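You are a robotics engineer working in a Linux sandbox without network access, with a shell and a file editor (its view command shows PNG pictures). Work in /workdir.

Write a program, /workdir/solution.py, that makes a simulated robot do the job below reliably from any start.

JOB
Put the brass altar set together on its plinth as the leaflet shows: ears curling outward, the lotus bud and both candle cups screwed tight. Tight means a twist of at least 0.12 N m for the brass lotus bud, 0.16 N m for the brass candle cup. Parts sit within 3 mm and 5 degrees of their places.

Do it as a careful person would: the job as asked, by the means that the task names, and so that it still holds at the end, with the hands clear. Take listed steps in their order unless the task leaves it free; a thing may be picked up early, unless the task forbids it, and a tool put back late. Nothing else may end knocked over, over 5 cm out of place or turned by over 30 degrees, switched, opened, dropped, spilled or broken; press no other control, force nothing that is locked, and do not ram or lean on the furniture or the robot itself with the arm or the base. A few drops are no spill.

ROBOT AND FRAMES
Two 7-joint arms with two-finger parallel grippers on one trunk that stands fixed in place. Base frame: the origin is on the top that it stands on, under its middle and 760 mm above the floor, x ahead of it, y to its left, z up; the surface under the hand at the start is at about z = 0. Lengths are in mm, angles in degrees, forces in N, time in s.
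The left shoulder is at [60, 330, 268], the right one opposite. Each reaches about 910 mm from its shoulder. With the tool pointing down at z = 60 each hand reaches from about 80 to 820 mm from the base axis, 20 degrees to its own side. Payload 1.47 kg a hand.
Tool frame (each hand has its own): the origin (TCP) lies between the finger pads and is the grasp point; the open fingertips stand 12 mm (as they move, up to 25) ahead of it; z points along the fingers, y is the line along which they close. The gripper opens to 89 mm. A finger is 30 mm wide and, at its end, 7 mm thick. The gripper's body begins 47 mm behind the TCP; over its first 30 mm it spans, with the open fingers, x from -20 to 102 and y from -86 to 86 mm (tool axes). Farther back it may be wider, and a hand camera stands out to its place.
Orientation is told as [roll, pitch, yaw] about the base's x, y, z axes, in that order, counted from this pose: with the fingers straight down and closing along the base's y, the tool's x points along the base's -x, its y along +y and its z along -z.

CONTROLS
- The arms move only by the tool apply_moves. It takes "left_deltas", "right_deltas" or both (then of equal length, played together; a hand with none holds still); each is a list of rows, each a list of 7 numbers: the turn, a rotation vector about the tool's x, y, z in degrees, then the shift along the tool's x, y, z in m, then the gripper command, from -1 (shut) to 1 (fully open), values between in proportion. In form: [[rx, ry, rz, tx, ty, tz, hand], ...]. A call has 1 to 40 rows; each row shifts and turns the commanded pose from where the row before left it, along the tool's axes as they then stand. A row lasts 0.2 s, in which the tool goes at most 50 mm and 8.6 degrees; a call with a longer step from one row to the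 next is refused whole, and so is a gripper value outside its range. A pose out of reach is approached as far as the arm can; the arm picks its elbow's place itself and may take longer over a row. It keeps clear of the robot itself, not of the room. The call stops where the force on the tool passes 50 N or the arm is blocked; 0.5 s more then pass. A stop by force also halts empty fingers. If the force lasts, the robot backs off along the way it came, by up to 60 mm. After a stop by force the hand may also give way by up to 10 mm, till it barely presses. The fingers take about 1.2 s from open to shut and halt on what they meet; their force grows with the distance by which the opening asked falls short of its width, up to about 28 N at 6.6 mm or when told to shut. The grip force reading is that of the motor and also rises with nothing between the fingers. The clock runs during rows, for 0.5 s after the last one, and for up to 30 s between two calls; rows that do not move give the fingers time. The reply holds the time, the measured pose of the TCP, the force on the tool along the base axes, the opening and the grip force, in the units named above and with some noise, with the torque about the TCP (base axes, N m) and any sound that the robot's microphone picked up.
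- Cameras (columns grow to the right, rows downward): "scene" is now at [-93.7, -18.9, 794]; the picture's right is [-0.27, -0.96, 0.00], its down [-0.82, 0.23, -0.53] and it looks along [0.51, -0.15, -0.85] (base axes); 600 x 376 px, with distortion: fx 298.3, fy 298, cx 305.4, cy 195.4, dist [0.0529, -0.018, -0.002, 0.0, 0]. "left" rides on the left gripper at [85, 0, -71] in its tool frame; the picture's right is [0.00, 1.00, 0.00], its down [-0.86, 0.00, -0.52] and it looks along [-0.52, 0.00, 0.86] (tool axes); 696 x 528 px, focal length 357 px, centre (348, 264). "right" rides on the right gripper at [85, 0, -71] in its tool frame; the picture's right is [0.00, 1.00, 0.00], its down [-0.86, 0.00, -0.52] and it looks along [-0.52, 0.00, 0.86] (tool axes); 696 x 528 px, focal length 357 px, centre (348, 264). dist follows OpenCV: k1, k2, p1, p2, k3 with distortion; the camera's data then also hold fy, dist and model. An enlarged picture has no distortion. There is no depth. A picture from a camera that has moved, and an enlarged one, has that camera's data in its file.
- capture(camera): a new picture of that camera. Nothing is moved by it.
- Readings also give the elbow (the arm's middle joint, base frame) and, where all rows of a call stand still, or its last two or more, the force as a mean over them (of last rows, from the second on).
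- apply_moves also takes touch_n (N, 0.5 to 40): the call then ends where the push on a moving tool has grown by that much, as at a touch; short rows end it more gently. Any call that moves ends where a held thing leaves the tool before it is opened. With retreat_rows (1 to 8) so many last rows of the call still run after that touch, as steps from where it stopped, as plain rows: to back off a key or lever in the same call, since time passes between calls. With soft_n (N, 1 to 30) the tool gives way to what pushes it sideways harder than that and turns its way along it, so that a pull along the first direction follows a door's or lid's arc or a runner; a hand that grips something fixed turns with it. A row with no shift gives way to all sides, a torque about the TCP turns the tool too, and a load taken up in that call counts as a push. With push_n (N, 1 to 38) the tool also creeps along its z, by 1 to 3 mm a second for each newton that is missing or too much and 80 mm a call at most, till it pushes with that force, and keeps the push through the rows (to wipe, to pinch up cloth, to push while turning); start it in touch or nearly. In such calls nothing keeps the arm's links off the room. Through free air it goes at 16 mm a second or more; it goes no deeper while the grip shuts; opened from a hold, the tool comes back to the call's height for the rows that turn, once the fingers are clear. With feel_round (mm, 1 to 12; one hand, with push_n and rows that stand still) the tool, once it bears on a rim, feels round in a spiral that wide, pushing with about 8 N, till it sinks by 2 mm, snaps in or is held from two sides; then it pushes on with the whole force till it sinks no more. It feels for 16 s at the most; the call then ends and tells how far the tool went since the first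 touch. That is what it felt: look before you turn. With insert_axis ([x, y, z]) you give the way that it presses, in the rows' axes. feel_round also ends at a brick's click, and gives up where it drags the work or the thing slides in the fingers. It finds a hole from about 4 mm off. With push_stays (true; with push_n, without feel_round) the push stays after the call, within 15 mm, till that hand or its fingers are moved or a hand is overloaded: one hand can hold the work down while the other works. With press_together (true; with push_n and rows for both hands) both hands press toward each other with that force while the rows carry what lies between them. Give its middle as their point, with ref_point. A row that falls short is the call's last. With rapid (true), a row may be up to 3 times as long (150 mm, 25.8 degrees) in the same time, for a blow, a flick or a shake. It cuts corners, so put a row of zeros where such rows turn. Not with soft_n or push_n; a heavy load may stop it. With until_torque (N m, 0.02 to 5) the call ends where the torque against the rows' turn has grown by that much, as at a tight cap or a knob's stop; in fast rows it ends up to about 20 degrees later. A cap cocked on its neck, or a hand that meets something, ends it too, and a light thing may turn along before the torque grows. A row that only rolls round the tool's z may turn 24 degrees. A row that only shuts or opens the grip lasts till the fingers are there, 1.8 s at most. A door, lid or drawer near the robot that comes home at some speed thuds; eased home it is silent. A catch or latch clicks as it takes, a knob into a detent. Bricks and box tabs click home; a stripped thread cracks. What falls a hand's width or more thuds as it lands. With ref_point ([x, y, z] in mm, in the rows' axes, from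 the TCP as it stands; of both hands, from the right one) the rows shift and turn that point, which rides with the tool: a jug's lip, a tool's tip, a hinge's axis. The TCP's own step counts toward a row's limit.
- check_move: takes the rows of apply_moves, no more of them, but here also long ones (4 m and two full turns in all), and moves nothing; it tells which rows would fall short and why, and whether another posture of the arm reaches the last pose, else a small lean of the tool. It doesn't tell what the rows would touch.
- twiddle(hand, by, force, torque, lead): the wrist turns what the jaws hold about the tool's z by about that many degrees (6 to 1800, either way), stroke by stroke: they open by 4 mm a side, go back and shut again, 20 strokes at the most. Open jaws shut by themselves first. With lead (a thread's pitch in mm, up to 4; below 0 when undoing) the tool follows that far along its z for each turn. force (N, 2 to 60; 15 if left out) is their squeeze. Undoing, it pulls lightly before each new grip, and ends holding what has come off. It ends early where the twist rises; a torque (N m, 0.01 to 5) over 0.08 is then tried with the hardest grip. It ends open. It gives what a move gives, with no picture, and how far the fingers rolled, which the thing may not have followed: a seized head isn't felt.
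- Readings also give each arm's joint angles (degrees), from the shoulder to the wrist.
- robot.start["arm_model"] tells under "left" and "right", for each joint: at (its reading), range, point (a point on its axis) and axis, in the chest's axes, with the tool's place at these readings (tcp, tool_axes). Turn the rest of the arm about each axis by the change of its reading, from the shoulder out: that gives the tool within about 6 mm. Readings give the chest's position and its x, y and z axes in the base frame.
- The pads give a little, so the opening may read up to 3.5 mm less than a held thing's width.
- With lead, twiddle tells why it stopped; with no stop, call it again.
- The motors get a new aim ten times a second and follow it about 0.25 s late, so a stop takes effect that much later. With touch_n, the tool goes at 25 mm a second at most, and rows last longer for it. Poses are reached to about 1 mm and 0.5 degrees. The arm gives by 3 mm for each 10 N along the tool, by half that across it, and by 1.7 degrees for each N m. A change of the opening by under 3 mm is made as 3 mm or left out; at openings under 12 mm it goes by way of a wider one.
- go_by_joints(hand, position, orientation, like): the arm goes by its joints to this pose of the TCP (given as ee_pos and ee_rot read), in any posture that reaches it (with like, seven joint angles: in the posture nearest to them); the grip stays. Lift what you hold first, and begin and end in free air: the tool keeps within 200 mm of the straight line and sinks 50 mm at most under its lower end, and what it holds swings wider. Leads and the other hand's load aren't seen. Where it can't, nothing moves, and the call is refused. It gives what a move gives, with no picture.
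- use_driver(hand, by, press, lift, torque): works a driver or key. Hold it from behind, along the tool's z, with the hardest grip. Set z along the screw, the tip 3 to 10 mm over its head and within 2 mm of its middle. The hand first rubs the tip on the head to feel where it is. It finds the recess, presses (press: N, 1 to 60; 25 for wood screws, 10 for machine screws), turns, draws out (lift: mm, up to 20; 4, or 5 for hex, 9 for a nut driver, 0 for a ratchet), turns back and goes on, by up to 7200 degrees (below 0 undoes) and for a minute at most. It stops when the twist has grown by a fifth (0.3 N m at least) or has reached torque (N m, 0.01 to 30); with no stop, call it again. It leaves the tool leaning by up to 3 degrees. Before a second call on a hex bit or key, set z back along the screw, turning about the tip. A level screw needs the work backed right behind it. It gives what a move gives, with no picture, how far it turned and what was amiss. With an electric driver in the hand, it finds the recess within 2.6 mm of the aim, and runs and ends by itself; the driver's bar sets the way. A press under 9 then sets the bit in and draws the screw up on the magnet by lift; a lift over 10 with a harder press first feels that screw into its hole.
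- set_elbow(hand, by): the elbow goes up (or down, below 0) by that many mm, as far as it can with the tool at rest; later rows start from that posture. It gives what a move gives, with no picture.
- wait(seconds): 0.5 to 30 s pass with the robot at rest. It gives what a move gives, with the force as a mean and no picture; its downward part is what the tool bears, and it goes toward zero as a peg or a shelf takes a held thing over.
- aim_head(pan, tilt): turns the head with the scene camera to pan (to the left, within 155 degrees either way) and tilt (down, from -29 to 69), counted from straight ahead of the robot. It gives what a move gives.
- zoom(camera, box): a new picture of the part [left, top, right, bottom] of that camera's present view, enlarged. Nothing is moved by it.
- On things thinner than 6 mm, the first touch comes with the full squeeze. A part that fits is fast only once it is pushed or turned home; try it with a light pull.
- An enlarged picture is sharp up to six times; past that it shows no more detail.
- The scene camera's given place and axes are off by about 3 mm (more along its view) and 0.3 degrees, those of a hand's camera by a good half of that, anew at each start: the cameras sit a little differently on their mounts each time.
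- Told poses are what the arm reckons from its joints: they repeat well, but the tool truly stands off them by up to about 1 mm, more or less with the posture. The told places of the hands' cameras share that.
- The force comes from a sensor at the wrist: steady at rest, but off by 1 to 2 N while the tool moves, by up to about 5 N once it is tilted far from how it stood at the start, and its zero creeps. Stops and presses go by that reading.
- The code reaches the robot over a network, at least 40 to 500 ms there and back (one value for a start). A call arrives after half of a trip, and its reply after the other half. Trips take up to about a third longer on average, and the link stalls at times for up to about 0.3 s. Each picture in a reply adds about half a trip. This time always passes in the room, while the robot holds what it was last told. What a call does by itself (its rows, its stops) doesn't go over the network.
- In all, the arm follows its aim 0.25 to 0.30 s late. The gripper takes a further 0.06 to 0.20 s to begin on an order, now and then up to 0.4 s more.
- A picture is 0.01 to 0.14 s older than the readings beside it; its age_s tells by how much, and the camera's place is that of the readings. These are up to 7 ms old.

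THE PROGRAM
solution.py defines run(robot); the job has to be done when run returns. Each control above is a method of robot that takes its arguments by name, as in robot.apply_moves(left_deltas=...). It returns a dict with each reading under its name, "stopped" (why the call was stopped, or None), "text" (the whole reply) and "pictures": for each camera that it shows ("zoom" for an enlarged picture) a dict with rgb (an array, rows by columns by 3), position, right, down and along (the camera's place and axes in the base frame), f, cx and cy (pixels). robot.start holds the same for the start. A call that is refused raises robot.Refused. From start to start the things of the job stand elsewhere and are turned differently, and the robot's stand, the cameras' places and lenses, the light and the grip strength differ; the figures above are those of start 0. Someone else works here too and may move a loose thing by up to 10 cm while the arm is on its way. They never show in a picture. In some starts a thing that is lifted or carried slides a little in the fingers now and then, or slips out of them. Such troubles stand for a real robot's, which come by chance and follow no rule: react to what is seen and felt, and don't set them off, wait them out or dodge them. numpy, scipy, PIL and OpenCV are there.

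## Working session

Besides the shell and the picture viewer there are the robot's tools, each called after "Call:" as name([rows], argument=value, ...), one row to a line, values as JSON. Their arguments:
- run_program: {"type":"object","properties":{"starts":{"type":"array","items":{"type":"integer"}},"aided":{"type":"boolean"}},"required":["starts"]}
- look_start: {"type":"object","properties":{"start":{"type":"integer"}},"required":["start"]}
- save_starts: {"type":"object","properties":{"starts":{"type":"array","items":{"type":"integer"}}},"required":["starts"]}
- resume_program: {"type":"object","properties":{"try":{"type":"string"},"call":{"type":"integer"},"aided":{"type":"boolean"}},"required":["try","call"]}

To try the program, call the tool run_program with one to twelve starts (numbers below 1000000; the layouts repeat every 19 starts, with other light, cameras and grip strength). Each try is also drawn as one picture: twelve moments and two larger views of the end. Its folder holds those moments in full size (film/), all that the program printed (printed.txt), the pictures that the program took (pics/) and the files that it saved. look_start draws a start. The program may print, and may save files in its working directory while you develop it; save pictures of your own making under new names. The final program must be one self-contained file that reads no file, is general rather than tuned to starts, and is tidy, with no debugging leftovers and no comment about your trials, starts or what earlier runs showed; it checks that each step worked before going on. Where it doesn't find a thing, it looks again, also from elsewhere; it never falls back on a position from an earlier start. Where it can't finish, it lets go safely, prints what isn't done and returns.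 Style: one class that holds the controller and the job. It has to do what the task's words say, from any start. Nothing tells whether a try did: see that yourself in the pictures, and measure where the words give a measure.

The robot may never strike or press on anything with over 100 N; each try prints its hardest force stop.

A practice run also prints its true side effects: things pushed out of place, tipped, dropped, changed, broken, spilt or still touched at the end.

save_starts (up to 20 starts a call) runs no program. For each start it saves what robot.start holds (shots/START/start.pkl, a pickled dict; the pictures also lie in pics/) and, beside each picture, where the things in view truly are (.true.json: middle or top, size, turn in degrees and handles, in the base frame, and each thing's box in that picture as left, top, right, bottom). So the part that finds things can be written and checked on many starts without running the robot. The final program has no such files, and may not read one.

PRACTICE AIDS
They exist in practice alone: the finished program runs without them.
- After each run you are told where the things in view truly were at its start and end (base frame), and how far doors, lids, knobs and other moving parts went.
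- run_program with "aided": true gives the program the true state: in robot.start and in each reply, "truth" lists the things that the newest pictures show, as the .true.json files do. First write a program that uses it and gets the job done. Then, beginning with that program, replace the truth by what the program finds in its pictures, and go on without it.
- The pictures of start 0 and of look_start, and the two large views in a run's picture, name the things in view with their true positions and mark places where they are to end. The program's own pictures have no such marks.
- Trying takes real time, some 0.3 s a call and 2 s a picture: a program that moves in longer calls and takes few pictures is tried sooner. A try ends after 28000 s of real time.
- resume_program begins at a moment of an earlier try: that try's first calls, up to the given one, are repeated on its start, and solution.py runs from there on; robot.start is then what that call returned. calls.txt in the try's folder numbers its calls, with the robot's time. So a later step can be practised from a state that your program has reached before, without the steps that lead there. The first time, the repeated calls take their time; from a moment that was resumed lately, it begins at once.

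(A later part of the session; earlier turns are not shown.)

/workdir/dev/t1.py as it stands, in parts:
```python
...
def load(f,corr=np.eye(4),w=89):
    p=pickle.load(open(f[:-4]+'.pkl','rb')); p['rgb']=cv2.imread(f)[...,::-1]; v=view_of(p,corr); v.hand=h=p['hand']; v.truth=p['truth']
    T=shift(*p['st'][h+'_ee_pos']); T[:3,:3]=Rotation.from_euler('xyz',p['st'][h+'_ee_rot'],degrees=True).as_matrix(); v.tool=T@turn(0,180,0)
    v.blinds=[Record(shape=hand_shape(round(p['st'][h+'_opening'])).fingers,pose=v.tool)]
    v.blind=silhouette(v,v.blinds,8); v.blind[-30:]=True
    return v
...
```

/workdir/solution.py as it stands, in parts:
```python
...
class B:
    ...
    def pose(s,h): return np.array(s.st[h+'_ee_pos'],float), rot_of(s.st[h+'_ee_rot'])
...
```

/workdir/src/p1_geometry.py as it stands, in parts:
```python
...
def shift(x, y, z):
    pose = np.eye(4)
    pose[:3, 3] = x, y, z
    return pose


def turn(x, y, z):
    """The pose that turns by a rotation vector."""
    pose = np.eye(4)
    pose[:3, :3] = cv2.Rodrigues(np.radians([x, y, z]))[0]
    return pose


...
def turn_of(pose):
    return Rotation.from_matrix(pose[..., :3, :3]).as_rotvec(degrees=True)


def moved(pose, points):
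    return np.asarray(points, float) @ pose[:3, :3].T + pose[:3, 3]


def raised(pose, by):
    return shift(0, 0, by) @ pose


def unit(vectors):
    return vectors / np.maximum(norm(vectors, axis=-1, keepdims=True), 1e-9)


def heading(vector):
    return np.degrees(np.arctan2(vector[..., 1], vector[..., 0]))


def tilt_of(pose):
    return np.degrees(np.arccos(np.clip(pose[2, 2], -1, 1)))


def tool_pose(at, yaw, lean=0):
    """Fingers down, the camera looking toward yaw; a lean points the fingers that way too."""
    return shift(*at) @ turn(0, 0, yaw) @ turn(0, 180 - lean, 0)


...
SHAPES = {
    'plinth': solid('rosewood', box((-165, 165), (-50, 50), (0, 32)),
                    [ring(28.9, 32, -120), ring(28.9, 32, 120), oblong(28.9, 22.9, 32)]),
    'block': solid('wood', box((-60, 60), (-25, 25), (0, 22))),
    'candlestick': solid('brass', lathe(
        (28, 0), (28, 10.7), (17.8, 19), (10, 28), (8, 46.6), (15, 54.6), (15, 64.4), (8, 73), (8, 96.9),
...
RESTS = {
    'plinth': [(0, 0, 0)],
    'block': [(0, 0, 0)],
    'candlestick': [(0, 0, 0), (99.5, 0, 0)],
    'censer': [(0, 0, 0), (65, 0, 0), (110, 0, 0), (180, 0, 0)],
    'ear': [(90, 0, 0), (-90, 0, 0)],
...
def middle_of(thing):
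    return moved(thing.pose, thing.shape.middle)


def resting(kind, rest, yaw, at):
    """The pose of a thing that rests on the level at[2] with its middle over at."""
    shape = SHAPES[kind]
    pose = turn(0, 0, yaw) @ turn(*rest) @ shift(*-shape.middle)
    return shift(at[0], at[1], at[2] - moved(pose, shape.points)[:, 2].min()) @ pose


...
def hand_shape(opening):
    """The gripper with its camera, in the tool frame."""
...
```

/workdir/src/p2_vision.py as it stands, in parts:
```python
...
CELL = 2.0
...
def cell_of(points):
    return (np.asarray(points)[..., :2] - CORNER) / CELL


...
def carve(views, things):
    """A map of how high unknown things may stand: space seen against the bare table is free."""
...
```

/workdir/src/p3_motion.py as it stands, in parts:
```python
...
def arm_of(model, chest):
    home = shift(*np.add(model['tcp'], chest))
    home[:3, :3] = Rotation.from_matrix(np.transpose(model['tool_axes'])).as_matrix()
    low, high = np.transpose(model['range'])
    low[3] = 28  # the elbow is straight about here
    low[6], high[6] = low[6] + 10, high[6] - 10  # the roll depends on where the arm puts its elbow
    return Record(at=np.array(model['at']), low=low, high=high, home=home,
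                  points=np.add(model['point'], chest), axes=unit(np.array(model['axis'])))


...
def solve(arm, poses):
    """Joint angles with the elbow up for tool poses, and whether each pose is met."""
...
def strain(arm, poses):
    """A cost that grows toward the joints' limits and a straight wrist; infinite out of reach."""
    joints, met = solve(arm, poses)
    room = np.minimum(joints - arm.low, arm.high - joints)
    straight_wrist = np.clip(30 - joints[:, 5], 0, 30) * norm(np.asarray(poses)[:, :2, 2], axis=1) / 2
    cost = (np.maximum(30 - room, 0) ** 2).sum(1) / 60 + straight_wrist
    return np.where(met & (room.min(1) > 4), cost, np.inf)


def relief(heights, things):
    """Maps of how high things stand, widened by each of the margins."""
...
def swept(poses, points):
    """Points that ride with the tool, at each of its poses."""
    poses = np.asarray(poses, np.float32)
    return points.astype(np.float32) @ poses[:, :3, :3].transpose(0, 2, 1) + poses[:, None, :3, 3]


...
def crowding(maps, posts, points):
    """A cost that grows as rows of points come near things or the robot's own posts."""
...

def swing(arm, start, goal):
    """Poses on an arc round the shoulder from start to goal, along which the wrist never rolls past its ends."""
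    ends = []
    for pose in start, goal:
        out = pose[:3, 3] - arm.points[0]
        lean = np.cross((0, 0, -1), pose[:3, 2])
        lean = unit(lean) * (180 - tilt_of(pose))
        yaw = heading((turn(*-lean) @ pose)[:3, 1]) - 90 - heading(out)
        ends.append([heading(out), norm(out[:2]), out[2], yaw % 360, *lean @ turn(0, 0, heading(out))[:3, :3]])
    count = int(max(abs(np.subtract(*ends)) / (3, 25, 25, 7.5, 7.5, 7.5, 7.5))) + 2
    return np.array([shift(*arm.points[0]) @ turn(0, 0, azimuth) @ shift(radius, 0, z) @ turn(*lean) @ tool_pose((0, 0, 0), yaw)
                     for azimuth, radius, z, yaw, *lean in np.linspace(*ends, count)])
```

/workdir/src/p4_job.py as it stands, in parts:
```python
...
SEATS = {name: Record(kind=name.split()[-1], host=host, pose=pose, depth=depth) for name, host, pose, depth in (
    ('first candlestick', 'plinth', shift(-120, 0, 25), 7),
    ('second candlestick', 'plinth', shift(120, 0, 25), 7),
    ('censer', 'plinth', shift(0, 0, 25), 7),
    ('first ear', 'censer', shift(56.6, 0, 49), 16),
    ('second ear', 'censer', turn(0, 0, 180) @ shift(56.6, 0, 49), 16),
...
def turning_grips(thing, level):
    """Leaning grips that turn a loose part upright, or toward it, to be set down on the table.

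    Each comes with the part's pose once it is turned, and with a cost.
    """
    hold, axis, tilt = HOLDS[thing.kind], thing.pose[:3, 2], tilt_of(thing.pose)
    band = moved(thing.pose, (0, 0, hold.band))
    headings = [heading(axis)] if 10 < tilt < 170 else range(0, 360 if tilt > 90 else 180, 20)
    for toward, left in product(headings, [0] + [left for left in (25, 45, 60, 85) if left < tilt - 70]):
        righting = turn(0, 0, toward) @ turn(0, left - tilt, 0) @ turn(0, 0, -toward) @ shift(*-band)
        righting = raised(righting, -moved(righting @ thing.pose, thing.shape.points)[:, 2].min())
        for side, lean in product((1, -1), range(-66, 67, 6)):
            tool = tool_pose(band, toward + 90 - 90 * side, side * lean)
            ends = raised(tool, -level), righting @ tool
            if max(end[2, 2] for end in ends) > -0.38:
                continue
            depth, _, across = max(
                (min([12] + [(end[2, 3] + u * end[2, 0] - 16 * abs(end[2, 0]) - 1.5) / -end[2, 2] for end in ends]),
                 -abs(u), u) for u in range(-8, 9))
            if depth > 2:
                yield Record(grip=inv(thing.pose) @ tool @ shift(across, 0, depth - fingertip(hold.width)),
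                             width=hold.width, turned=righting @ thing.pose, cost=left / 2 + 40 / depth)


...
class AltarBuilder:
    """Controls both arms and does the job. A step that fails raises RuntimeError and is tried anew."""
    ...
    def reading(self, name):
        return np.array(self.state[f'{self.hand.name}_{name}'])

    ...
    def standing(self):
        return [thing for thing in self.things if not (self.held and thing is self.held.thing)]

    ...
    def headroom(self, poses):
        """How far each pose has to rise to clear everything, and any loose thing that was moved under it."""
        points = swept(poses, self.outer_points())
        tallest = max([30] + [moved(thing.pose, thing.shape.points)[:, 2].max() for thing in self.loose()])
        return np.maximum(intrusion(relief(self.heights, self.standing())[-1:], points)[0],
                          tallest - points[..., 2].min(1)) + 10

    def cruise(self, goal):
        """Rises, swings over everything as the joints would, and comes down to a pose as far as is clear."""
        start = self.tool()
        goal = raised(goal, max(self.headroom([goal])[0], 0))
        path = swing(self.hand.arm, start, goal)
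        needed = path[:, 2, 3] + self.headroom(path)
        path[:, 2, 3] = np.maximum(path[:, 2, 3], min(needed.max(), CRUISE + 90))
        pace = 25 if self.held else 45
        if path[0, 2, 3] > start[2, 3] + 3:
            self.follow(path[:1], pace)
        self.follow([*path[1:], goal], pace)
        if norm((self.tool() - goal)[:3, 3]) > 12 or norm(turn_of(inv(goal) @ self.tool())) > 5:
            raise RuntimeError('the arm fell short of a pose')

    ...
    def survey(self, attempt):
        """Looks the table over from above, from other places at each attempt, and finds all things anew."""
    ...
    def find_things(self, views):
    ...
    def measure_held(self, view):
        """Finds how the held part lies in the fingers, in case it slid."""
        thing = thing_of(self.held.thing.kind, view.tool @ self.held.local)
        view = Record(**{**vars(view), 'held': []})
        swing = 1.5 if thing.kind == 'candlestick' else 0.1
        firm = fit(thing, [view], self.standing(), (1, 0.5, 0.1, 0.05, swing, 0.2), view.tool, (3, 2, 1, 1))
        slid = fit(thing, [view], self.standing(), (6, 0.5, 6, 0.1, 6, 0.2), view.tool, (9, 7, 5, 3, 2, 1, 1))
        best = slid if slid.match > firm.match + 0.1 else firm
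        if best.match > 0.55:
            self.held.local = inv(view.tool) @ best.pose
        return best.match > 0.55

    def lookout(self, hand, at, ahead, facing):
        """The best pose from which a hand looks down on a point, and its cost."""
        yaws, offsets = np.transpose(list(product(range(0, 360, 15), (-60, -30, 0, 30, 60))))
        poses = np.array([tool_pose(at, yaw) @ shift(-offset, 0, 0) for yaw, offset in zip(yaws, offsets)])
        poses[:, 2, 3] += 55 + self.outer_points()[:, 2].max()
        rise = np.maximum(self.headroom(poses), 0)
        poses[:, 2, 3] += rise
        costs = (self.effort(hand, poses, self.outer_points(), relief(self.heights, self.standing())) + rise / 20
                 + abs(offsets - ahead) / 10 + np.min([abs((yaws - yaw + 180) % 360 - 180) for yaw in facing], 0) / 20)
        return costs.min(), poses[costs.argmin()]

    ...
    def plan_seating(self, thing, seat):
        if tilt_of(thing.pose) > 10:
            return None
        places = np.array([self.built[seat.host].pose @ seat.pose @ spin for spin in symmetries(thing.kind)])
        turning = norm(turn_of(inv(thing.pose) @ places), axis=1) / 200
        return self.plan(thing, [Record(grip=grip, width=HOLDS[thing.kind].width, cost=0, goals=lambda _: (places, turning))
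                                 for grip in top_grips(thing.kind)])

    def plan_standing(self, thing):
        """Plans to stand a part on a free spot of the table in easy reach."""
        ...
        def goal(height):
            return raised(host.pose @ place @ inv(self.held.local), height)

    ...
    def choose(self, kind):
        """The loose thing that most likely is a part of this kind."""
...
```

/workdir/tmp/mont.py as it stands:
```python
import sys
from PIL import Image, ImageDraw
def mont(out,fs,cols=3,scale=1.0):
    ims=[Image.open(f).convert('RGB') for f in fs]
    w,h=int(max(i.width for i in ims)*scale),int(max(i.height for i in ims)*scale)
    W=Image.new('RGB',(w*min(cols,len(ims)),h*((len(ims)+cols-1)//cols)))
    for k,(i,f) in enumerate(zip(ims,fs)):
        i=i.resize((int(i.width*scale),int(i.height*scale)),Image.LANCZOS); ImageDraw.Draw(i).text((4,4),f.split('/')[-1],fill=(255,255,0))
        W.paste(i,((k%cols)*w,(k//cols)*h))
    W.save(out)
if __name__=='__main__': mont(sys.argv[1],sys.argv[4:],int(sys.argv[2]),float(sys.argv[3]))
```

```bash
cd /workdir; python3 - <<'E'
p='/workdir/src/p4_job.py'; s=open(p).read()
s=s.replace("swing = 1.5 if","sway = 1.5 if").replace("0.05, swing, 0.2)","0.05, sway, 0.2)")
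open(p,'w').write(s)
p='/workdir/src/p3_motion.py'; s=open(p).read()
s=s.replace("return np.where(met & (room.min(1) > 4), cost, np.inf)","return np.where(met & (room.min(1) > 4) & (abs(joints[:, 4] + joints[:, 6]) < 165), cost, np.inf)")
open(p,'w').write(s)
E
cat > dev/tail.py <<'E'


# ================================================================ development only
import pickle, time, traceback, sys
np.set_printoptions(precision=2, suppress=True, linewidth=250)
_log = None
def LOG(*a):
    print(*a, file=_log); _log.flush()
six = lambda T: np.r_[T[:3, 3], turn_of(T)]
_fit, _identify = fit, identify
_quiet = [0]
def fit(thing, views, others, spread, frame=None, reaches=(6, 4, 2, 1, 1)):
    r = _fit(thing, views, others, spread, frame, reaches)
    if not _quiet[0]:
        F = np.eye(4) if frame is None else frame
        LOG('      fit', sys._getframe(1).f_code.co_name, thing.kind, [getattr(v, 'n', -1) for v in views], f'm={r.match:.2f} n={r.count} sw={getattr(r, "swell", 0):.2f} d=', (r.pose - thing.pose)[:3, 3] @ F[:3, :3], turn_of(r.pose @ inv(thing.pose)) @ F[:3, :3], 'at', r.pose[:3, 3])
    return r
def identify(views, guess, others, level):
    _quiet[0] = 1; r = _identify(views, guess, others, level); _quiet[0] = 0
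    LOG('      identify', guess.kind, '->', r.kind, [v.n for v in views], f'm={r.match:.2f} n={r.count} sw={getattr(r, "swell", 0):.2f} tilt={tilt_of(r.pose):.0f} mid', moved(r.pose, SHAPES[r.kind].middle), 'was', middle_of(guess))
    return r
class Dev(AltarBuilder):
    n = 0; calls = 0; seen = []; depth = 0
    def call(self, control, **a):
        try: r = super().call(control, **a)
        except Exception as e: LOG('   REFUSED', control, {k: v for k, v in a.items() if 'deltas' not in k}, e); raise
        finally: self.calls += 1
        h = self.hand.name; s = self.state
        extra = [l for l in r['text'].split('\n') if not l.startswith(('left_', 'right_', 'chest', 'head', 't:', 'stops so'))]
        rows = len(a.get(h + '_deltas', []))
        LOG(f"   #{self.calls} t={s['t']} {control[:5]}{rows}", *[f'{k}={v}' for k, v in a.items() if isinstance(v, (int, float))], h[0], 'p', *s[h+'_ee_pos'], 'r', *s[h+'_ee_rot'], 'F', *s[h+'_wrist_force'], 'Tz', s[h+'_wrist_torque'][2], 'w', s[h+'_opening'], 'q', *[round(x) for x in s[h+'_joint angles']], *[e[:150] for e in extra])
        return r
    def look(self, at=None, half=0):
        v = super().look(at, half); self.n += 1; self.calls += 1; v.n = self.n
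        truth = self.robot.last.get('truth', [])
        news = [t for t in truth if not any(o['name'] == t['name'] and norm(np.subtract(o['centre'], t['centre'])) < 1.5 and abs(o['tilt'] - t['tilt']) < 2 for o in self.seen)]
        LOG(f'    look {self.n} #{self.calls}', *([f"[{t['name'].split()[-1]} {t['centre']} y{t['yaw']} t{t['tilt']}]" for t in news] if self.things else []))
        self.seen += news
        pic = list(self.robot.last['pictures'].values())[0]
        cv2.imwrite(f'v{self.n:03d}.png', pic['rgb'][..., ::-1])
        pickle.dump(dict(pic={k: x for k, x in pic.items() if k != 'rgb'}, corr=self.hand.correction, tool=v.tool, hand=self.hand.name, w=float(self.reading('opening')), truth=truth,
                         things=[(t.kind, t.pose) for t in self.standing()], held=[(t.kind, t.pose) for t in v.held], tone=getattr(self.hand, 'tone', None)), open(f'v{self.n:03d}.pkl', 'wb'))
        return v
def _wrap(name):
    base = getattr(AltarBuilder, name)
    def f(self, *a, **k):
        LOG(' ' * self.depth + '>' + name, *[getattr(x, 'kind', x) for x in a if isinstance(x, (str, int)) or hasattr(x, 'kind')], f'real={time.time() - self.t0:.0f}')
        if name == 'mount':
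            pickle.dump({k: v for k, v in vars(self).items() if k not in ('robot', 'state')}, open(f'state_{self.calls}.pkl', 'wb'))
        r = base(self, *a, **k)
        if name == 'plan': LOG('      plan', r and (round(r.cost, 1), r.hand.name, 'lean', round(180 - tilt_of(a[0].pose @ r.grip)), round(180 - tilt_of(r.goal @ r.grip)), 'goal', r.goal[:3, 3], solve(r.hand.arm, [a[0].pose @ r.grip, r.goal @ r.grip])[0].round().tolist()))
        if name == 'calibrate': LOG('      correction', six(self.hand.correction))
        if name == 'survey': LOG('      things', [(t.kind, middle_of(t).round().tolist(), round(tilt_of(t.pose))) for t in self.things], list(self.built))
        if name == 'tighten': LOG('      twist', r)
        return r
    setattr(Dev, name, f)
for _n in 'survey calibrate mount examine search plan pick insert set_down screw tighten release let_go inspect'.split():
    if hasattr(AltarBuilder, _n): _wrap(_n)
class Spy:
    def __init__(s, r): s.r = r; s.start = r.start; s.Refused = r.Refused
    def __getattr__(s, n):
        def f(**a): s.last = getattr(s.r, n)(**a); return s.last
        return f
def run(robot):
    global _log
    _log = open('log.txt', 'w')
    d = Dev(Spy(robot)); d.t0 = time.time()
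    try: d.run()
    except Exception: LOG(traceback.format_exc()); print(traceback.format_exc()[-500:])
    print('real', round(time.time() - d.t0), 'sim', d.state['t'], 'looks', d.n)
E
cat > build.sh <<'E'
#!/bin/sh
cd /workdir; cat src/p1_geometry.py src/p2_vision.py src/p3_motion.py src/p4_job.py > solution.py
for t in "$@"; do cat dev/$t.py >> solution.py; done
python3 -c "import solution" && wc -l solution.py
E
chmod +x build.sh; ./build.sh tail
cat > dev/plan1.py <<'E'
import sys,glob,pickle,time
import t1
exec(''.join(open('/workdir/src/'+f).read() for f in ('p1_geometry.py','p2_vision.py','p3_motion.py','p4_job.py')))
np.set_printoptions(precision=2,suppress=True,linewidth=200)
import os
for d in sys.argv[1:]:
    n=int(d.split('start')[1])%19
    b=AltarBuilder(Record(start=pickle.load(open(f'/workdir/shots/{n}/start.pkl','rb'))))
    if os.path.exists(d+'/world.pkl'): b.things,b.built,b.heights=pickle.load(open(d+'/world.pkl','rb'))
    else:
        V=t1.survey(d)
        for v in V: v.hand=b.hands[v.hand=='right']; v.held=[]
        b.find_things(V); b.heights=carve(V,b.things)
        for at, radius, _ in b.posts: cv2.circle(b.heights, cell_of(at).astype(int).tolist(), int((radius + 40) / CELL), 0, -1)
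        T=pickle.load(open(d+'/truth.pkl','rb'))
        for t in b.things:
            tr=min(T,key=lambda x:norm(x['centre']-middle_of(t))); k=tr['name'].split()[-1]
            if k!=t.kind: t.kind=k; t.shape=SHAPES[k]; t.pose=resting(k,RESTS[k][tr['tilt']>20],tr['yaw']+90,(*tr['centre'][:2],0))
        pickle.dump((b.things,b.built,b.heights),open(d+'/world.pkl','wb'))
    out=[];t0=time.time()
    for name,seat in SEATS.items():
        t=b.choose(seat.kind); s=seat.kind[:3]+f'(r{norm((middle_of(t)-b.builder.arm.points[0])[:2]):.0f} L{b.lookout(b.hand,middle_of(t),0,[180])[0]:.0f})'
        p=b.plan_seating(t,seat)
        if not p:
            q=b.plan_standing(t)
            if q:
                s+=f' S{q.cost:.0f}{q.hand.name[0]}:{180-tilt_of(t.pose@q.grip):.0f}/{180-tilt_of(q.goal@q.grip):.0f}'; t.pose=q.goal; p=b.plan_seating(t,seat)
            else: s+=' S!!!'
        s+=f' {p.cost:.0f}{p.hand.name[0]}' if p else ' !!!'
        t.pose=b.built[seat.host].pose@seat.pose; t.host=b.built[seat.host]; b.built[name]=t; out.append(s)
    print(n,f'{time.time()-t0:.0f}s',' | '.join(out),flush=True)
E
cd dev; (python3 plan1.py ../runs/012_* > /tmp/a.txt 2>&1 & python3 plan1.py ../runs/013_start{29,30,32,34,37,39} > /tmp/b.txt 2>&1; wait); cat /tmp/a.txt /tmp/b.txt
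```

```text
1408 solution.py
0 7s can(r167 L13) S6r:60/60 0r | can(r350 L1) 0r | cen(r269 L4) 4r | ear(r417 L0) 8r | ear(r457 L0) 6r | lid(r453 L0) 16r | bud(r361 L1) S21r:42/48 6r | pan(r567 L1) 2r | pan(r270 L5) 7r | cup(r497 L0) S22r:18/65 2r | cup(r269 L5) S7r:42/41 2r
2 5s can(r309 L1) 1r | can(r251 L4) 6r | cen(r304 L2) 1r | ear(r416 L0) 6r | ear(r401 L0) 6r | lid(r201 L11) 56l | bud(r283 L3) S25r:42/48 6r | pan(r513 L0) 2r | pan(r439 L2) 2r | cup(r409 L0) S9r:30/53 2r | cup(r358 L0) S6r:42/41 2r
3 6s can(r146 L15) 55l | can(r112 L20) S10r:66/66 3r | cen(r177 L14) 45l | ear(r381 L0) 15r | ear(r331 L0) 7r | lid(r238 L8) 28r | bud(r217 L11) S30r:48/42 9r | pan(r437 L0) 2r | pan(r374 L0) 2r | cup(r428 L0) S6r:42/41 2r | cup(r258 L6) S!!! !!!
4 5s can(r180 L11) 44l | can(r414 L1) 0r | cen(r288 L2) 2r | ear(r498 L0) 8r | ear(r532 L0) 6r | lid(r154 Linf) 60l | bud(r409 L0) S17r:42/48 6r | pan(r302 L2) 4r | pan(r365 L0) 2r | cup(r519 L2) S5r:42/41 2r | cup(r242 L8) S8r:42/41 2r
5 4s can(r228 L10) 14r | can(r306 L1) 1r | cen(r421 L1) 2r | ear(r648 L0) 6r | ear(r615 L0) 6r | lid(r293 L2) 19r | bud(r158 Linf) S19r:42/48 6r | pan(r269 L5) 7r | pan(r279 L4) 6r | cup(r126 Linf) S28r:42/41 2r | cup(r198 L12) S!!! !!!
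6 8s can(r402 L1) 0r | can(r286 L2) 9r | cen(r392 L1) 0r | ear(r610 L0) 8r | ear(r547 L0) S7r:0/0 !!! | lid(r454 L0) 16r | bud(r457 L0) S16r:42/48 6r | pan(r118 L20) S22r:36/36 3r | pan(r242 L8) 16r | cup(r229 L10) S33r:18/65 2r | cup(r361 L0) S7r:42/41 5r
7 6s can(r199 L9) S5r:66/66 2r | can(r286 L2) 2r | cen(r279 L3) 3r | ear(r402 L0) 8r | ear(r416 L3) 20r | lid(r191 L13) 56l | bud(r349 L2) S!!! !!! | pan(r468 L0) 2r | pan(r402 L0) 2r | cup(r474 L0) S5r:42/41 2r | cup(r364 L1) S!!! !!!
8 4s can(r268 L3) 4r | can(r364 L1) 0r | cen(r264 L4) 5r | ear(r430 L0) 6r | ear(r377 L0) 6r | lid(r141 Linf) 64l | bud(r182 L15) S!!! !!! | pan(r455 L0) 2r | pan(r467 L0) 2r | cup(r359 L0) S6r:42/41 2r | cup(r208 L11) S22r:48/35 5r
9 5s can(r371 L1) 0r | can(r279 L2) 3r | cen(r288 L2) 3r | ear(r494 L0) 6r | ear(r456 L0) 6r | lid(r146 Linf) 62l | bud(r327 L1) S61l:24/66 9r | pan(r470 L0) 2r | pan(r502 L0) 2r | cup(r272 L4) S!!! !!! | cup(r406 L0) S18r:30/53 2r
10 6s can(r437 L1) 0r | can(r307 L1) 1r | cen(r240 L6) 7r | ear(r381 L0) 6r | ear(r360 L1) 6r | lid(r299 L2) 18r | bud(r224 L10) S34r:24/66 6r | pan(r538 L0) 2r | pan(r476 L0) 3r | cup(r509 L0) S5r:42/41 2r | cup(r171 L17) S14r:36/47 2r
11 5s can(r429 L1) 0r | can(r360 L1) 0r | cen(r304 L2) 1r | ear(r360 L0) 8r | ear(r390 L0) 8r | lid(r230 L9) 56l | bud(r370 L0) S16r:24/66 6r | pan(r520 L0) 2r | pan(r601 L2) 2r | cup(r506 L0) S8r:48/35 2r | cup(r180 L15) S8r:42/41 2r
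13 6s can(r210 L8) 11r | can(r332 L1) 1r | cen(r197 L11) 40l | ear(r362 L1) 18r | ear(r330 L0) 6r | lid(r219 L10) S9r:30/30 17r | bud(r209 L12) S!!! !!! | pan(r449 L0) 2r | pan(r414 L1) 4r | cup(r542 L2) S5r:42/41 2r | cup(r279 L4) S7r:42/41 2r
15 6s can(r235 L6) 7r | can(r285 L2) 3r | cen(r195 L11) 40l | ear(r401 L0) 9r | ear(r383 L0) 6r | lid(r194 L14) S8r:36/36 19r | bud(r311 L1) S19r:42/48 6r | pan(r494 L0) 2r | pan(r390 L0) 2r | cup(r562 L4) S9r:18/65 2r | cup(r172 L15) S28r:24/59 2r
18 9s can(r505 L1) 0r | can(r520 L1) 8r | cen(r371 L1) 0r | ear(r658 L2) S!!! !!! | ear(r593 L0) S7r:6/6 !!! | lid(r252 L6) 23r | bud(r430 L1) S12r:24/66 6r | pan(r149 L15) S22r:24/24 5r | pan(r176 L16) S13r:36/36 11r | cup(r275 L5) S22r:18/65 2r | cup(r399 L1) S19r:42/41 5r
1 5s can(r267 L3) 4r | can(r172 L12) 43l | cen(r241 L6) 7r | ear(r411 L0) 6r | ear(r387 L0) 6r | lid(r337 L0) 16r | bud(r231 L10) S30r:24/66 6r | pan(r452 L0) 2r | pan(r456 L0) 2r | cup(r528 L0) S8r:42/41 2r | cup(r274 L4) S7r:42/41 2r
```

```bash
cd /workdir; python3 - <<'E'
p='/workdir/src/p3_motion.py'; s=open(p).read()
s=s.replace("""    low[6], high[6] = low[6] + 10, high[6] - 10  # the roll depends on where the arm puts its elbow
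""","""    low[6], high[6] = -185, 185  # the arm makes up the last degrees of roll with its elbow
""")
s=s.replace("""    cost = (np.maximum(30 - room, 0) ** 2).sum(1) / 60 + straight_wrist
""","""    cost = (np.maximum(30 - room, 0) ** 2).sum(1) / 60 + np.maximum(50 - room[:, 6], 0) / 10 + straight_wrist
""").replace("joints[:, 6]) < 165)","joints[:, 6]) < 185)")
s=s[:s.index("def swing(")]+'''def swing(arm, joints, start, goal):
    """Poses on an arc round the shoulder from start to goal, along which the wrist never rolls past its ends."""
    roll, ends = 180 - (joints[4] + joints[6]) * arm.axes[0, 2], []
    for pose, slack in (start, 180), (goal, 15):
        out = pose[:3, 3] - arm.points[0]
        lean = unit(np.cross((0, 0, -1), pose[:3, 2])) * (180 - tilt_of(pose))
        rolls = (heading((turn(*-lean) @ pose)[:3, 1]) - 90 - heading(out)) % 360 + np.array([-360, 0, 360])
        roll = min(rolls[abs(rolls - 180) < 180 + slack], key=lambda other: abs(other - roll))
        ends.append([heading(out), norm(out[:2]), out[2], roll, *lean @ turn(0, 0, heading(out))[:3, :3]])
    count = int(max(abs(np.subtract(*ends)) / (3, 25, 25, 7, 7, 7, 7))) + 2
    return np.array([shift(*arm.points[0]) @ turn(0, 0, azimuth) @ shift(radius, 0, z) @ turn(*lean) @ tool_pose((0, 0, 0), yaw)
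                     for azimuth, radius, z, yaw, *lean in np.linspace(*ends, count)])
'''
open(p,'w').write(s)
p='/workdir/src/p4_job.py'; s=open(p).read()
s=s.replace("swing(self.hand.arm, start, goal)","swing(self.hand.arm, self.reading('joint angles'), start, goal)")
s=s.replace("""            if max(end[2, 2] for end in ends) > -0.38:
                continue
""","""            if max(end[2, 2] for end in ends) > -0.38:
                continue
            leaning = sum(3 * (1 - end[2, 2] ** 2) for end in ends)
            if hold.width < np.ptp(thing.shape.points[:, 1]) - 2:
                ends += (raised(inv(thing.pose) @ tool, 1.5 - hold.tips),)
""").replace("cost=left / 2 + 40 / depth)","cost=left / 2 + 40 / depth + leaning)")
s=s.replace("""        yaws, offsets = np.transpose(list(product(range(0, 360, 15), (-60, -30, 0, 30, 60))))
""","""        yaws, offsets, rise = np.transpose(list(product(range(0, 360, 15), (-60, -30, 0, 30, 60), (0, 110))))
""").replace("rise = np.maximum(self.headroom(poses), 0)","rise = np.maximum(self.headroom(poses), rise)")
open(p,'w').write(s)
p='/workdir/dev/plan1.py'; s=open(p).read()
s=s.replace("        if not p:\n","        if not p or p.cost>38:\n")
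s=s.replace("else: s+=' S!!!'","""else:
                s+=' S!!!'; O=list(turning_grips(t,0)); P=[t.pose@o.grip for o in O]; maps=relief(b.heights,[o for o in b.things if o is not t]); skin=np.vstack([hand_shape(O[0].width+r).skin for r in (0,18)])
                print(t.kind,middle_of(t),tilt_of(t.pose)); print(np.array([[180-tilt_of(x) for x in P],[o.cost for o in O],strain(b.hand.arm,P),crowding(maps,b.posts,swept(P,skin)),swept(P,skin)[...,2].min(1),swept([o.turned@o.grip for o in O],skin)[...,2].min(1)]).round())""")
open(p,'w').write(s)
E
cd dev; (python3 plan1.py ../runs/012_* > /tmp/a.txt 2>&1 & python3 plan1.py ../runs/013_start{29,30,32,34,37,39} > /tmp/b.txt 2>&1; wait); cat /tmp/a.txt /tmp/b.txt
```

```text
0 10s can(r167 L7) S9r:36/36 0r | can(r350 L1) 0r | cen(r269 L4) 4r | ear(r417 L0) 8r | ear(r457 L0) 6r | lid(r453 L0) 16r | bud(r361 L1) S20r:66/24 6r | pan(r567 L1) 2r | pan(r270 L5) 7r | cup(r497 L0) S24r:18/65 2r | cup(r269 L5) S9r:42/41 2r
2 8s can(r309 L1) 1r | can(r251 L4) 6r | cen(r304 L2) 1r | ear(r416 L0) 6r | ear(r401 L0) 6r | lid(r201 L9) S11r:30/30 19r | bud(r283 L3) S24r:54/36 9r | pan(r513 L0) 2r | pan(r439 L2) 2r | cup(r409 L0) S10r:30/53 2r | cup(r358 L0) S9r:42/41 2r
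cup [ 318.   -320.     13.36] 83.0
[[ 66.  60.  54.  48.  42.  36.  30.  24.  18.  66.  60.  54.  48.  42.  36.  30.  24.  18.]
 [  6.   6.   6.   6.   6.   7.   6.   6.   6.   6.   6.   6.   6.   6.   7.   6.   6.   6.]
 [ inf  12.   9.   7.   6.   7.   8.  10.  11.   0.   1.   2.   3.   5.   6.   8.  10.  11.]
 [773. 705. 602. 515. 474. 487. 472. 461. 453.  inf  inf  inf  inf 553. 485. 464. 463. 456.]
 [  3.   2.   2.   2.   2.   2.   2.   2.   2. -51. -39. -26. -13.   1.   2.   2.   2.   2.]
 [ 12.  10.   9.   8.   7.  -7. -21. -34. -47.  12.  10.   9.   8.   7.   6.   5.   4.   4.]]
3 11s can(r146 L10) S9r:42/42 2r | can(r112 L15) S15r:48/48 3r | cen(r177 L8) S20r:24/24 4r | ear(r381 L0) 15r | ear(r331 L0) 7r | lid(r238 L7) 28r | bud(r217 L9) S27r:54/36 9r | pan(r437 L0) 2r | pan(r374 L0) 2r | cup(r428 L0) S8r:42/41 2r | cup(r258 L6) S!!! !!!
4 10s can(r180 L7) S9r:30/30 0r | can(r414 L1) 0r | cen(r288 L2) 2r | ear(r498 L0) 8r | ear(r532 L0) 6r | lid(r154 L13) S14r:36/36 19r | bud(r409 L0) S19r:48/42 6r | pan(r302 L2) 4r | pan(r365 L0) 2r | cup(r519 L2) S8r:42/41 2r | cup(r242 L7) S10r:42/41 2r
cup [ 252.   -378.     13.36] 83.0
[[ 66.  60.  54.  48.  42.  36.  30.  24.  18.  66.  60.  54.  48.  42.  36.  30.  24.  18.]
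 [  6.   6.   6.   6.   6.   7.   6.   6.   6.   6.   6.   6.   6.   6.   7.   6.   6.   6.]
 [ inf  inf  inf  inf  inf  inf  inf  inf  inf  inf  inf  inf  inf  inf  inf  inf  inf  inf]
 [ inf  inf  inf  inf  inf  inf  inf  inf  inf  inf  inf  inf  inf  inf  inf  inf  inf  inf]
 [  3.   2.   2.   2.   2.   2.   2.   2.   2. -51. -39. -26. -13.   1.   2.   2.   2.   2.]
 [ 12.  10.   9.   8.   7.  -7. -21. -34. -47.  12.  10.   9.   8.   7.   6.   5.   4.   4.]]
5 5s can(r228 L9) 14r | can(r306 L1) 1r | cen(r421 L1) 2r | ear(r648 L0) 6r | ear(r615 L0) 6r | lid(r293 L2) 19r | bud(r158 L14) S22r:42/48 6r | pan(r269 L5) 7r | pan(r279 L4) 6r | cup(r126 L16) S29r:48/35 5r | cup(r198 L10) S!!! !!!
6 7s can(r402 L1) 0r | can(r286 L2) 9r | cen(r392 L1) 0r | ear(r610 L0) 8r | ear(r547 L0) 11r | lid(r454 L0) 16r | bud(r457 L0) S13r:60/30 6r | pan(r118 L19) S24r:36/36 3r | pan(r242 L7) 16r | cup(r229 L8) S32r:18/65 2r | cup(r361 L0) S9r:42/41 5r
bud [ 386.   -206.     12.45] 90.0
[[ 66.  60.  54.  48.  42.  36.  30.  24.  66.  60.  54.  48.  42.  36.  30.  24.]
 [  8.  10.  12.  15.  16.  15.  14.  12.   8.  10.  12.  15.  16.  15.  14.  12.]
 [  7.   5.   3.   2.   2.   1.   0.   0.   0.   0.   0.   0.   0.   0.   0.   0.]
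 [571. 522. 473. 400. 348. 298. 215. 150.  inf  inf  inf  inf 348. 298. 215. 150.]
 [  3.   2.   2.   3.   2.   2.   3.   3. -51. -39. -26. -12.   1.   2.   3.   3.]
 [  2.   2.   2.   1. -12. -26. -39. -51.   2.   2.   2.   2.   3.   2.   2.   2.]]
cup [ 422.   -294.     13.36] 83.0
[[  66.   60.   54.   48.   42.   36.   30.   24.   18.   66.   60.   54.   48.   42.   36.   30.   24.   18.]
 [   6.    6.    6.    6.    6.    7.    6.    6.    6.    6.    6.    6.    6.    6.    7.    6.    6.    6.]
 [   4.    4.    4.    3.    3.    2.    2.    2.    1.    0.    0.    0.    0.    0.    0.    0.    0.    0.]
 [1022.  862.  749.  668.  560.  501.  306.  212.    6.   inf   inf   inf   inf  922.  855.  789.  724.  661.]
 [   3.    2.    2.    2.    2.    2.    2.    2.    2.  -51.  -39.  -26.  -13.    1.    2.    2.    2.    2.]
 [  12.   10.    9.    8.    7.   -7.  -21.  -34.  -47.   12.   10.    9.    8.    7.    6.    5.    4.    4.]]
7 9s can(r199 L7) S6r:30/30 2r | can(r286 L2) 2r | cen(r279 L3) 3r | ear(r402 L0) 8r | ear(r416 L3) 20r | lid(r191 L9) S11r:36/36 19r | bud(r349 L2) S!!! !!! | pan(r468 L0) 2r | pan(r402 L0) 2r | cup(r474 L0) S8r:42/41 2r | cup(r364 L1) S!!! !!!
bud [ 202.   -444.     12.45] 90.0
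[[  66.   60.   54.   48.   42.   36.   30.   24.   66.   60.   54.   48.   42.   36.   30.   24.]
 [   8.   10.   12.   15.   16.   15.   14.   12.    8.   10.   12.   15.   16.   15.   14.   12.]
 [  inf   inf   12.   10.   10.   inf   inf   inf    0.    1.    3.    6.    8.   inf   inf   inf]
 [1051.  974.  852.  662.  487.  130.    2.    1.   inf   inf   inf   inf  535.  130.    2.    2.]
 [   3.    2.    2.    3.    2.    2.    3.    3.  -51.  -39.  -26.  -12.    1.    2.    3.    3.]
 [   2.    2.    2.    1.  -12.  -26.  -39.  -51.    2.    2.    2.    2.    3.    2.    2.    2.]]
8 6s can(r268 L3) 4r | can(r364 L1) 0r | cen(r264 L4) 5r | ear(r430 L0) 6r | ear(r377 L0) 6r | lid(r141 L13) S16r:36/36 19r | bud(r182 L11) S!!! !!! | pan(r455 L0) 2r | pan(r467 L0) 2r | cup(r359 L0) S8r:42/41 2r | cup(r208 L9) S18r:48/35 5r
cup [ 299.   -460.     13.36] 83.0
[[ 66.  60.  54.  48.  42.  36.  30.  24.  18.  66.  60.  54.  48.  42.  36.  30.  24.  18.]
 [  6.   6.   6.   6.   6.   7.   6.   6.   6.   6.   6.   6.   6.   6.   7.   6.   6.   6.]
 [ inf  inf  inf  inf  inf  inf  inf  inf  inf  inf  inf  inf  inf  inf  inf  inf  inf  inf]
 [ inf  inf  inf  inf  inf  inf  10.   2.   0.  inf  inf  inf  inf  inf  inf  10.   2.   0.]
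 [  3.   2.   2.   2.   2.   2.   2.   2.   2. -51. -39. -26. -13.   1.   2.   2.   2.   2.]
 [ 12.  10.   9.   8.   7.  -7. -21. -34. -47.  12.  10.   9.   8.   7.   6.   5.   4.   4.]]
9 7s can(r371 L1) 0r | can(r279 L2) 3r | cen(r288 L2) 3r | ear(r494 L0) 6r | ear(r456 L0) 6r | lid(r146 L13) S13r:36/36 19r | bud(r327 L1) S59r:24/66 6r | pan(r470 L0) 2r | pan(r502 L0) 2r | cup(r272 L4) S!!! !!! | cup(r406 L0) S14r:18/65 2r
10 7s can(r437 L1) 0r | can(r307 L1) 1r | cen(r240 L6) 7r | ear(r381 L0) 6r | ear(r360 L1) 6r | lid(r299 L2) 18r | bud(r224 L8) S29r:24/66 6r | pan(r538 L0) 2r | pan(r476 L0) 3r | cup(r509 L0) S7r:42/41 2r | cup(r171 L11) S14r:36/47 2r
11 8s can(r429 L1) 0r | can(r360 L1) 0r | cen(r304 L2) 1r | ear(r360 L0) 8r | ear(r390 L0) 8r | lid(r230 L7) S11r:30/30 19r | bud(r370 L0) S15r:66/24 6r | pan(r520 L0) 2r | pan(r601 L2) 2r | cup(r506 L0) S9r:48/35 2r | cup(r180 L11) S10r:42/41 2r
bud [ 194.   -490.     12.45] 90.0
[[ 66.  60.  54.  48.  42.  36.  30.  24.  66.  60.  54.  48.  42.  36.  30.  24.]
 [  8.  10.  12.  15.  16.  15.  14.  12.   8.  10.  12.  15.  16.  15.  14.  12.]
 [ inf  inf  inf  inf  inf  inf  inf  inf  inf  inf  inf  inf  inf  inf  inf  inf]
 [ inf  inf  inf  inf  inf  inf  inf  inf  inf  inf  inf  inf  inf  inf  inf  inf]
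 [  3.   2.   2.   3.   2.   2.   3.   3. -51. -39. -26. -12.   1.   2.   3.   3.]
 [  2.   2.   2.   1. -12. -26. -39. -51.   2.   2.   2.   2.   3.   2.   2.   2.]]
13 8s can(r210 L6) 11r | can(r332 L1) 1r | cen(r197 L7) S17r:18/18 1r | ear(r362 L1) 18r | ear(r330 L0) 6r | lid(r219 L8) S11r:30/30 17r | bud(r209 L9) S!!! !!! | pan(r449 L0) 2r | pan(r414 L1) 4r | cup(r542 L2) S7r:42/41 2r | cup(r279 L4) S10r:42/41 2r
15 9s can(r235 L6) 7r | can(r285 L2) 3r | cen(r195 L7) S20r:18/18 0r | ear(r401 L0) 9r | ear(r383 L0) 6r | lid(r194 L9) S10r:30/30 19r | bud(r311 L1) S17r:24/66 6r | pan(r494 L0) 2r | pan(r390 L0) 2r | cup(r562 L4) S11r:18/65 2r | cup(r172 L11) S24r:18/65 2r
Traceback (most recent call last):
  File "/workdir/dev/plan1.py", line 29, in <module>
    s+=' S!!!'; O=list(turning_grips(t,0)); P=[t.pose@o.grip for o in O]; maps=relief(b.heights,[o for o in b.things if o is not t]); skin=np.vstack([hand_shape(O[0].width+r).skin for r in (0,18)])
                                                                                                                                                                 ~^^^
IndexError: list index out of range
```

```bash
cd /workdir/dev; python3 t1.py ../runs/013_start37 ../runs/013_start44 ../runs/013_start32 ../runs/013_start29; python3 ../tmp/mont.py ../tmp/b.png 4 0.6 ../runs/013_start37/sv[2345].png
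```

```text
37 13 12s pli1 blo43!!brass ear0.0 ear1 ear1 cen1 can1 can1 pan1 pan16!!censer lid0.0 pan1 cup1 bud2 cup2
44 13 13s pli1 blo1 ear2 ear1 cen2 pan1 can1 pan16!!censer lid0.0 pan1 can2 cup1 cup1 bud3
32 13 13s pli1 blo1 ear1 ear2 cen1 can2 pan2 lid1 pan1 can1 cup0 cup1 bud1
29 13 14s pli1 blo1 ear1 ear1 cen1 pan1 can2 pan1 can1 pan15!!censer lid0.0 cup2 cup1 bud1
```

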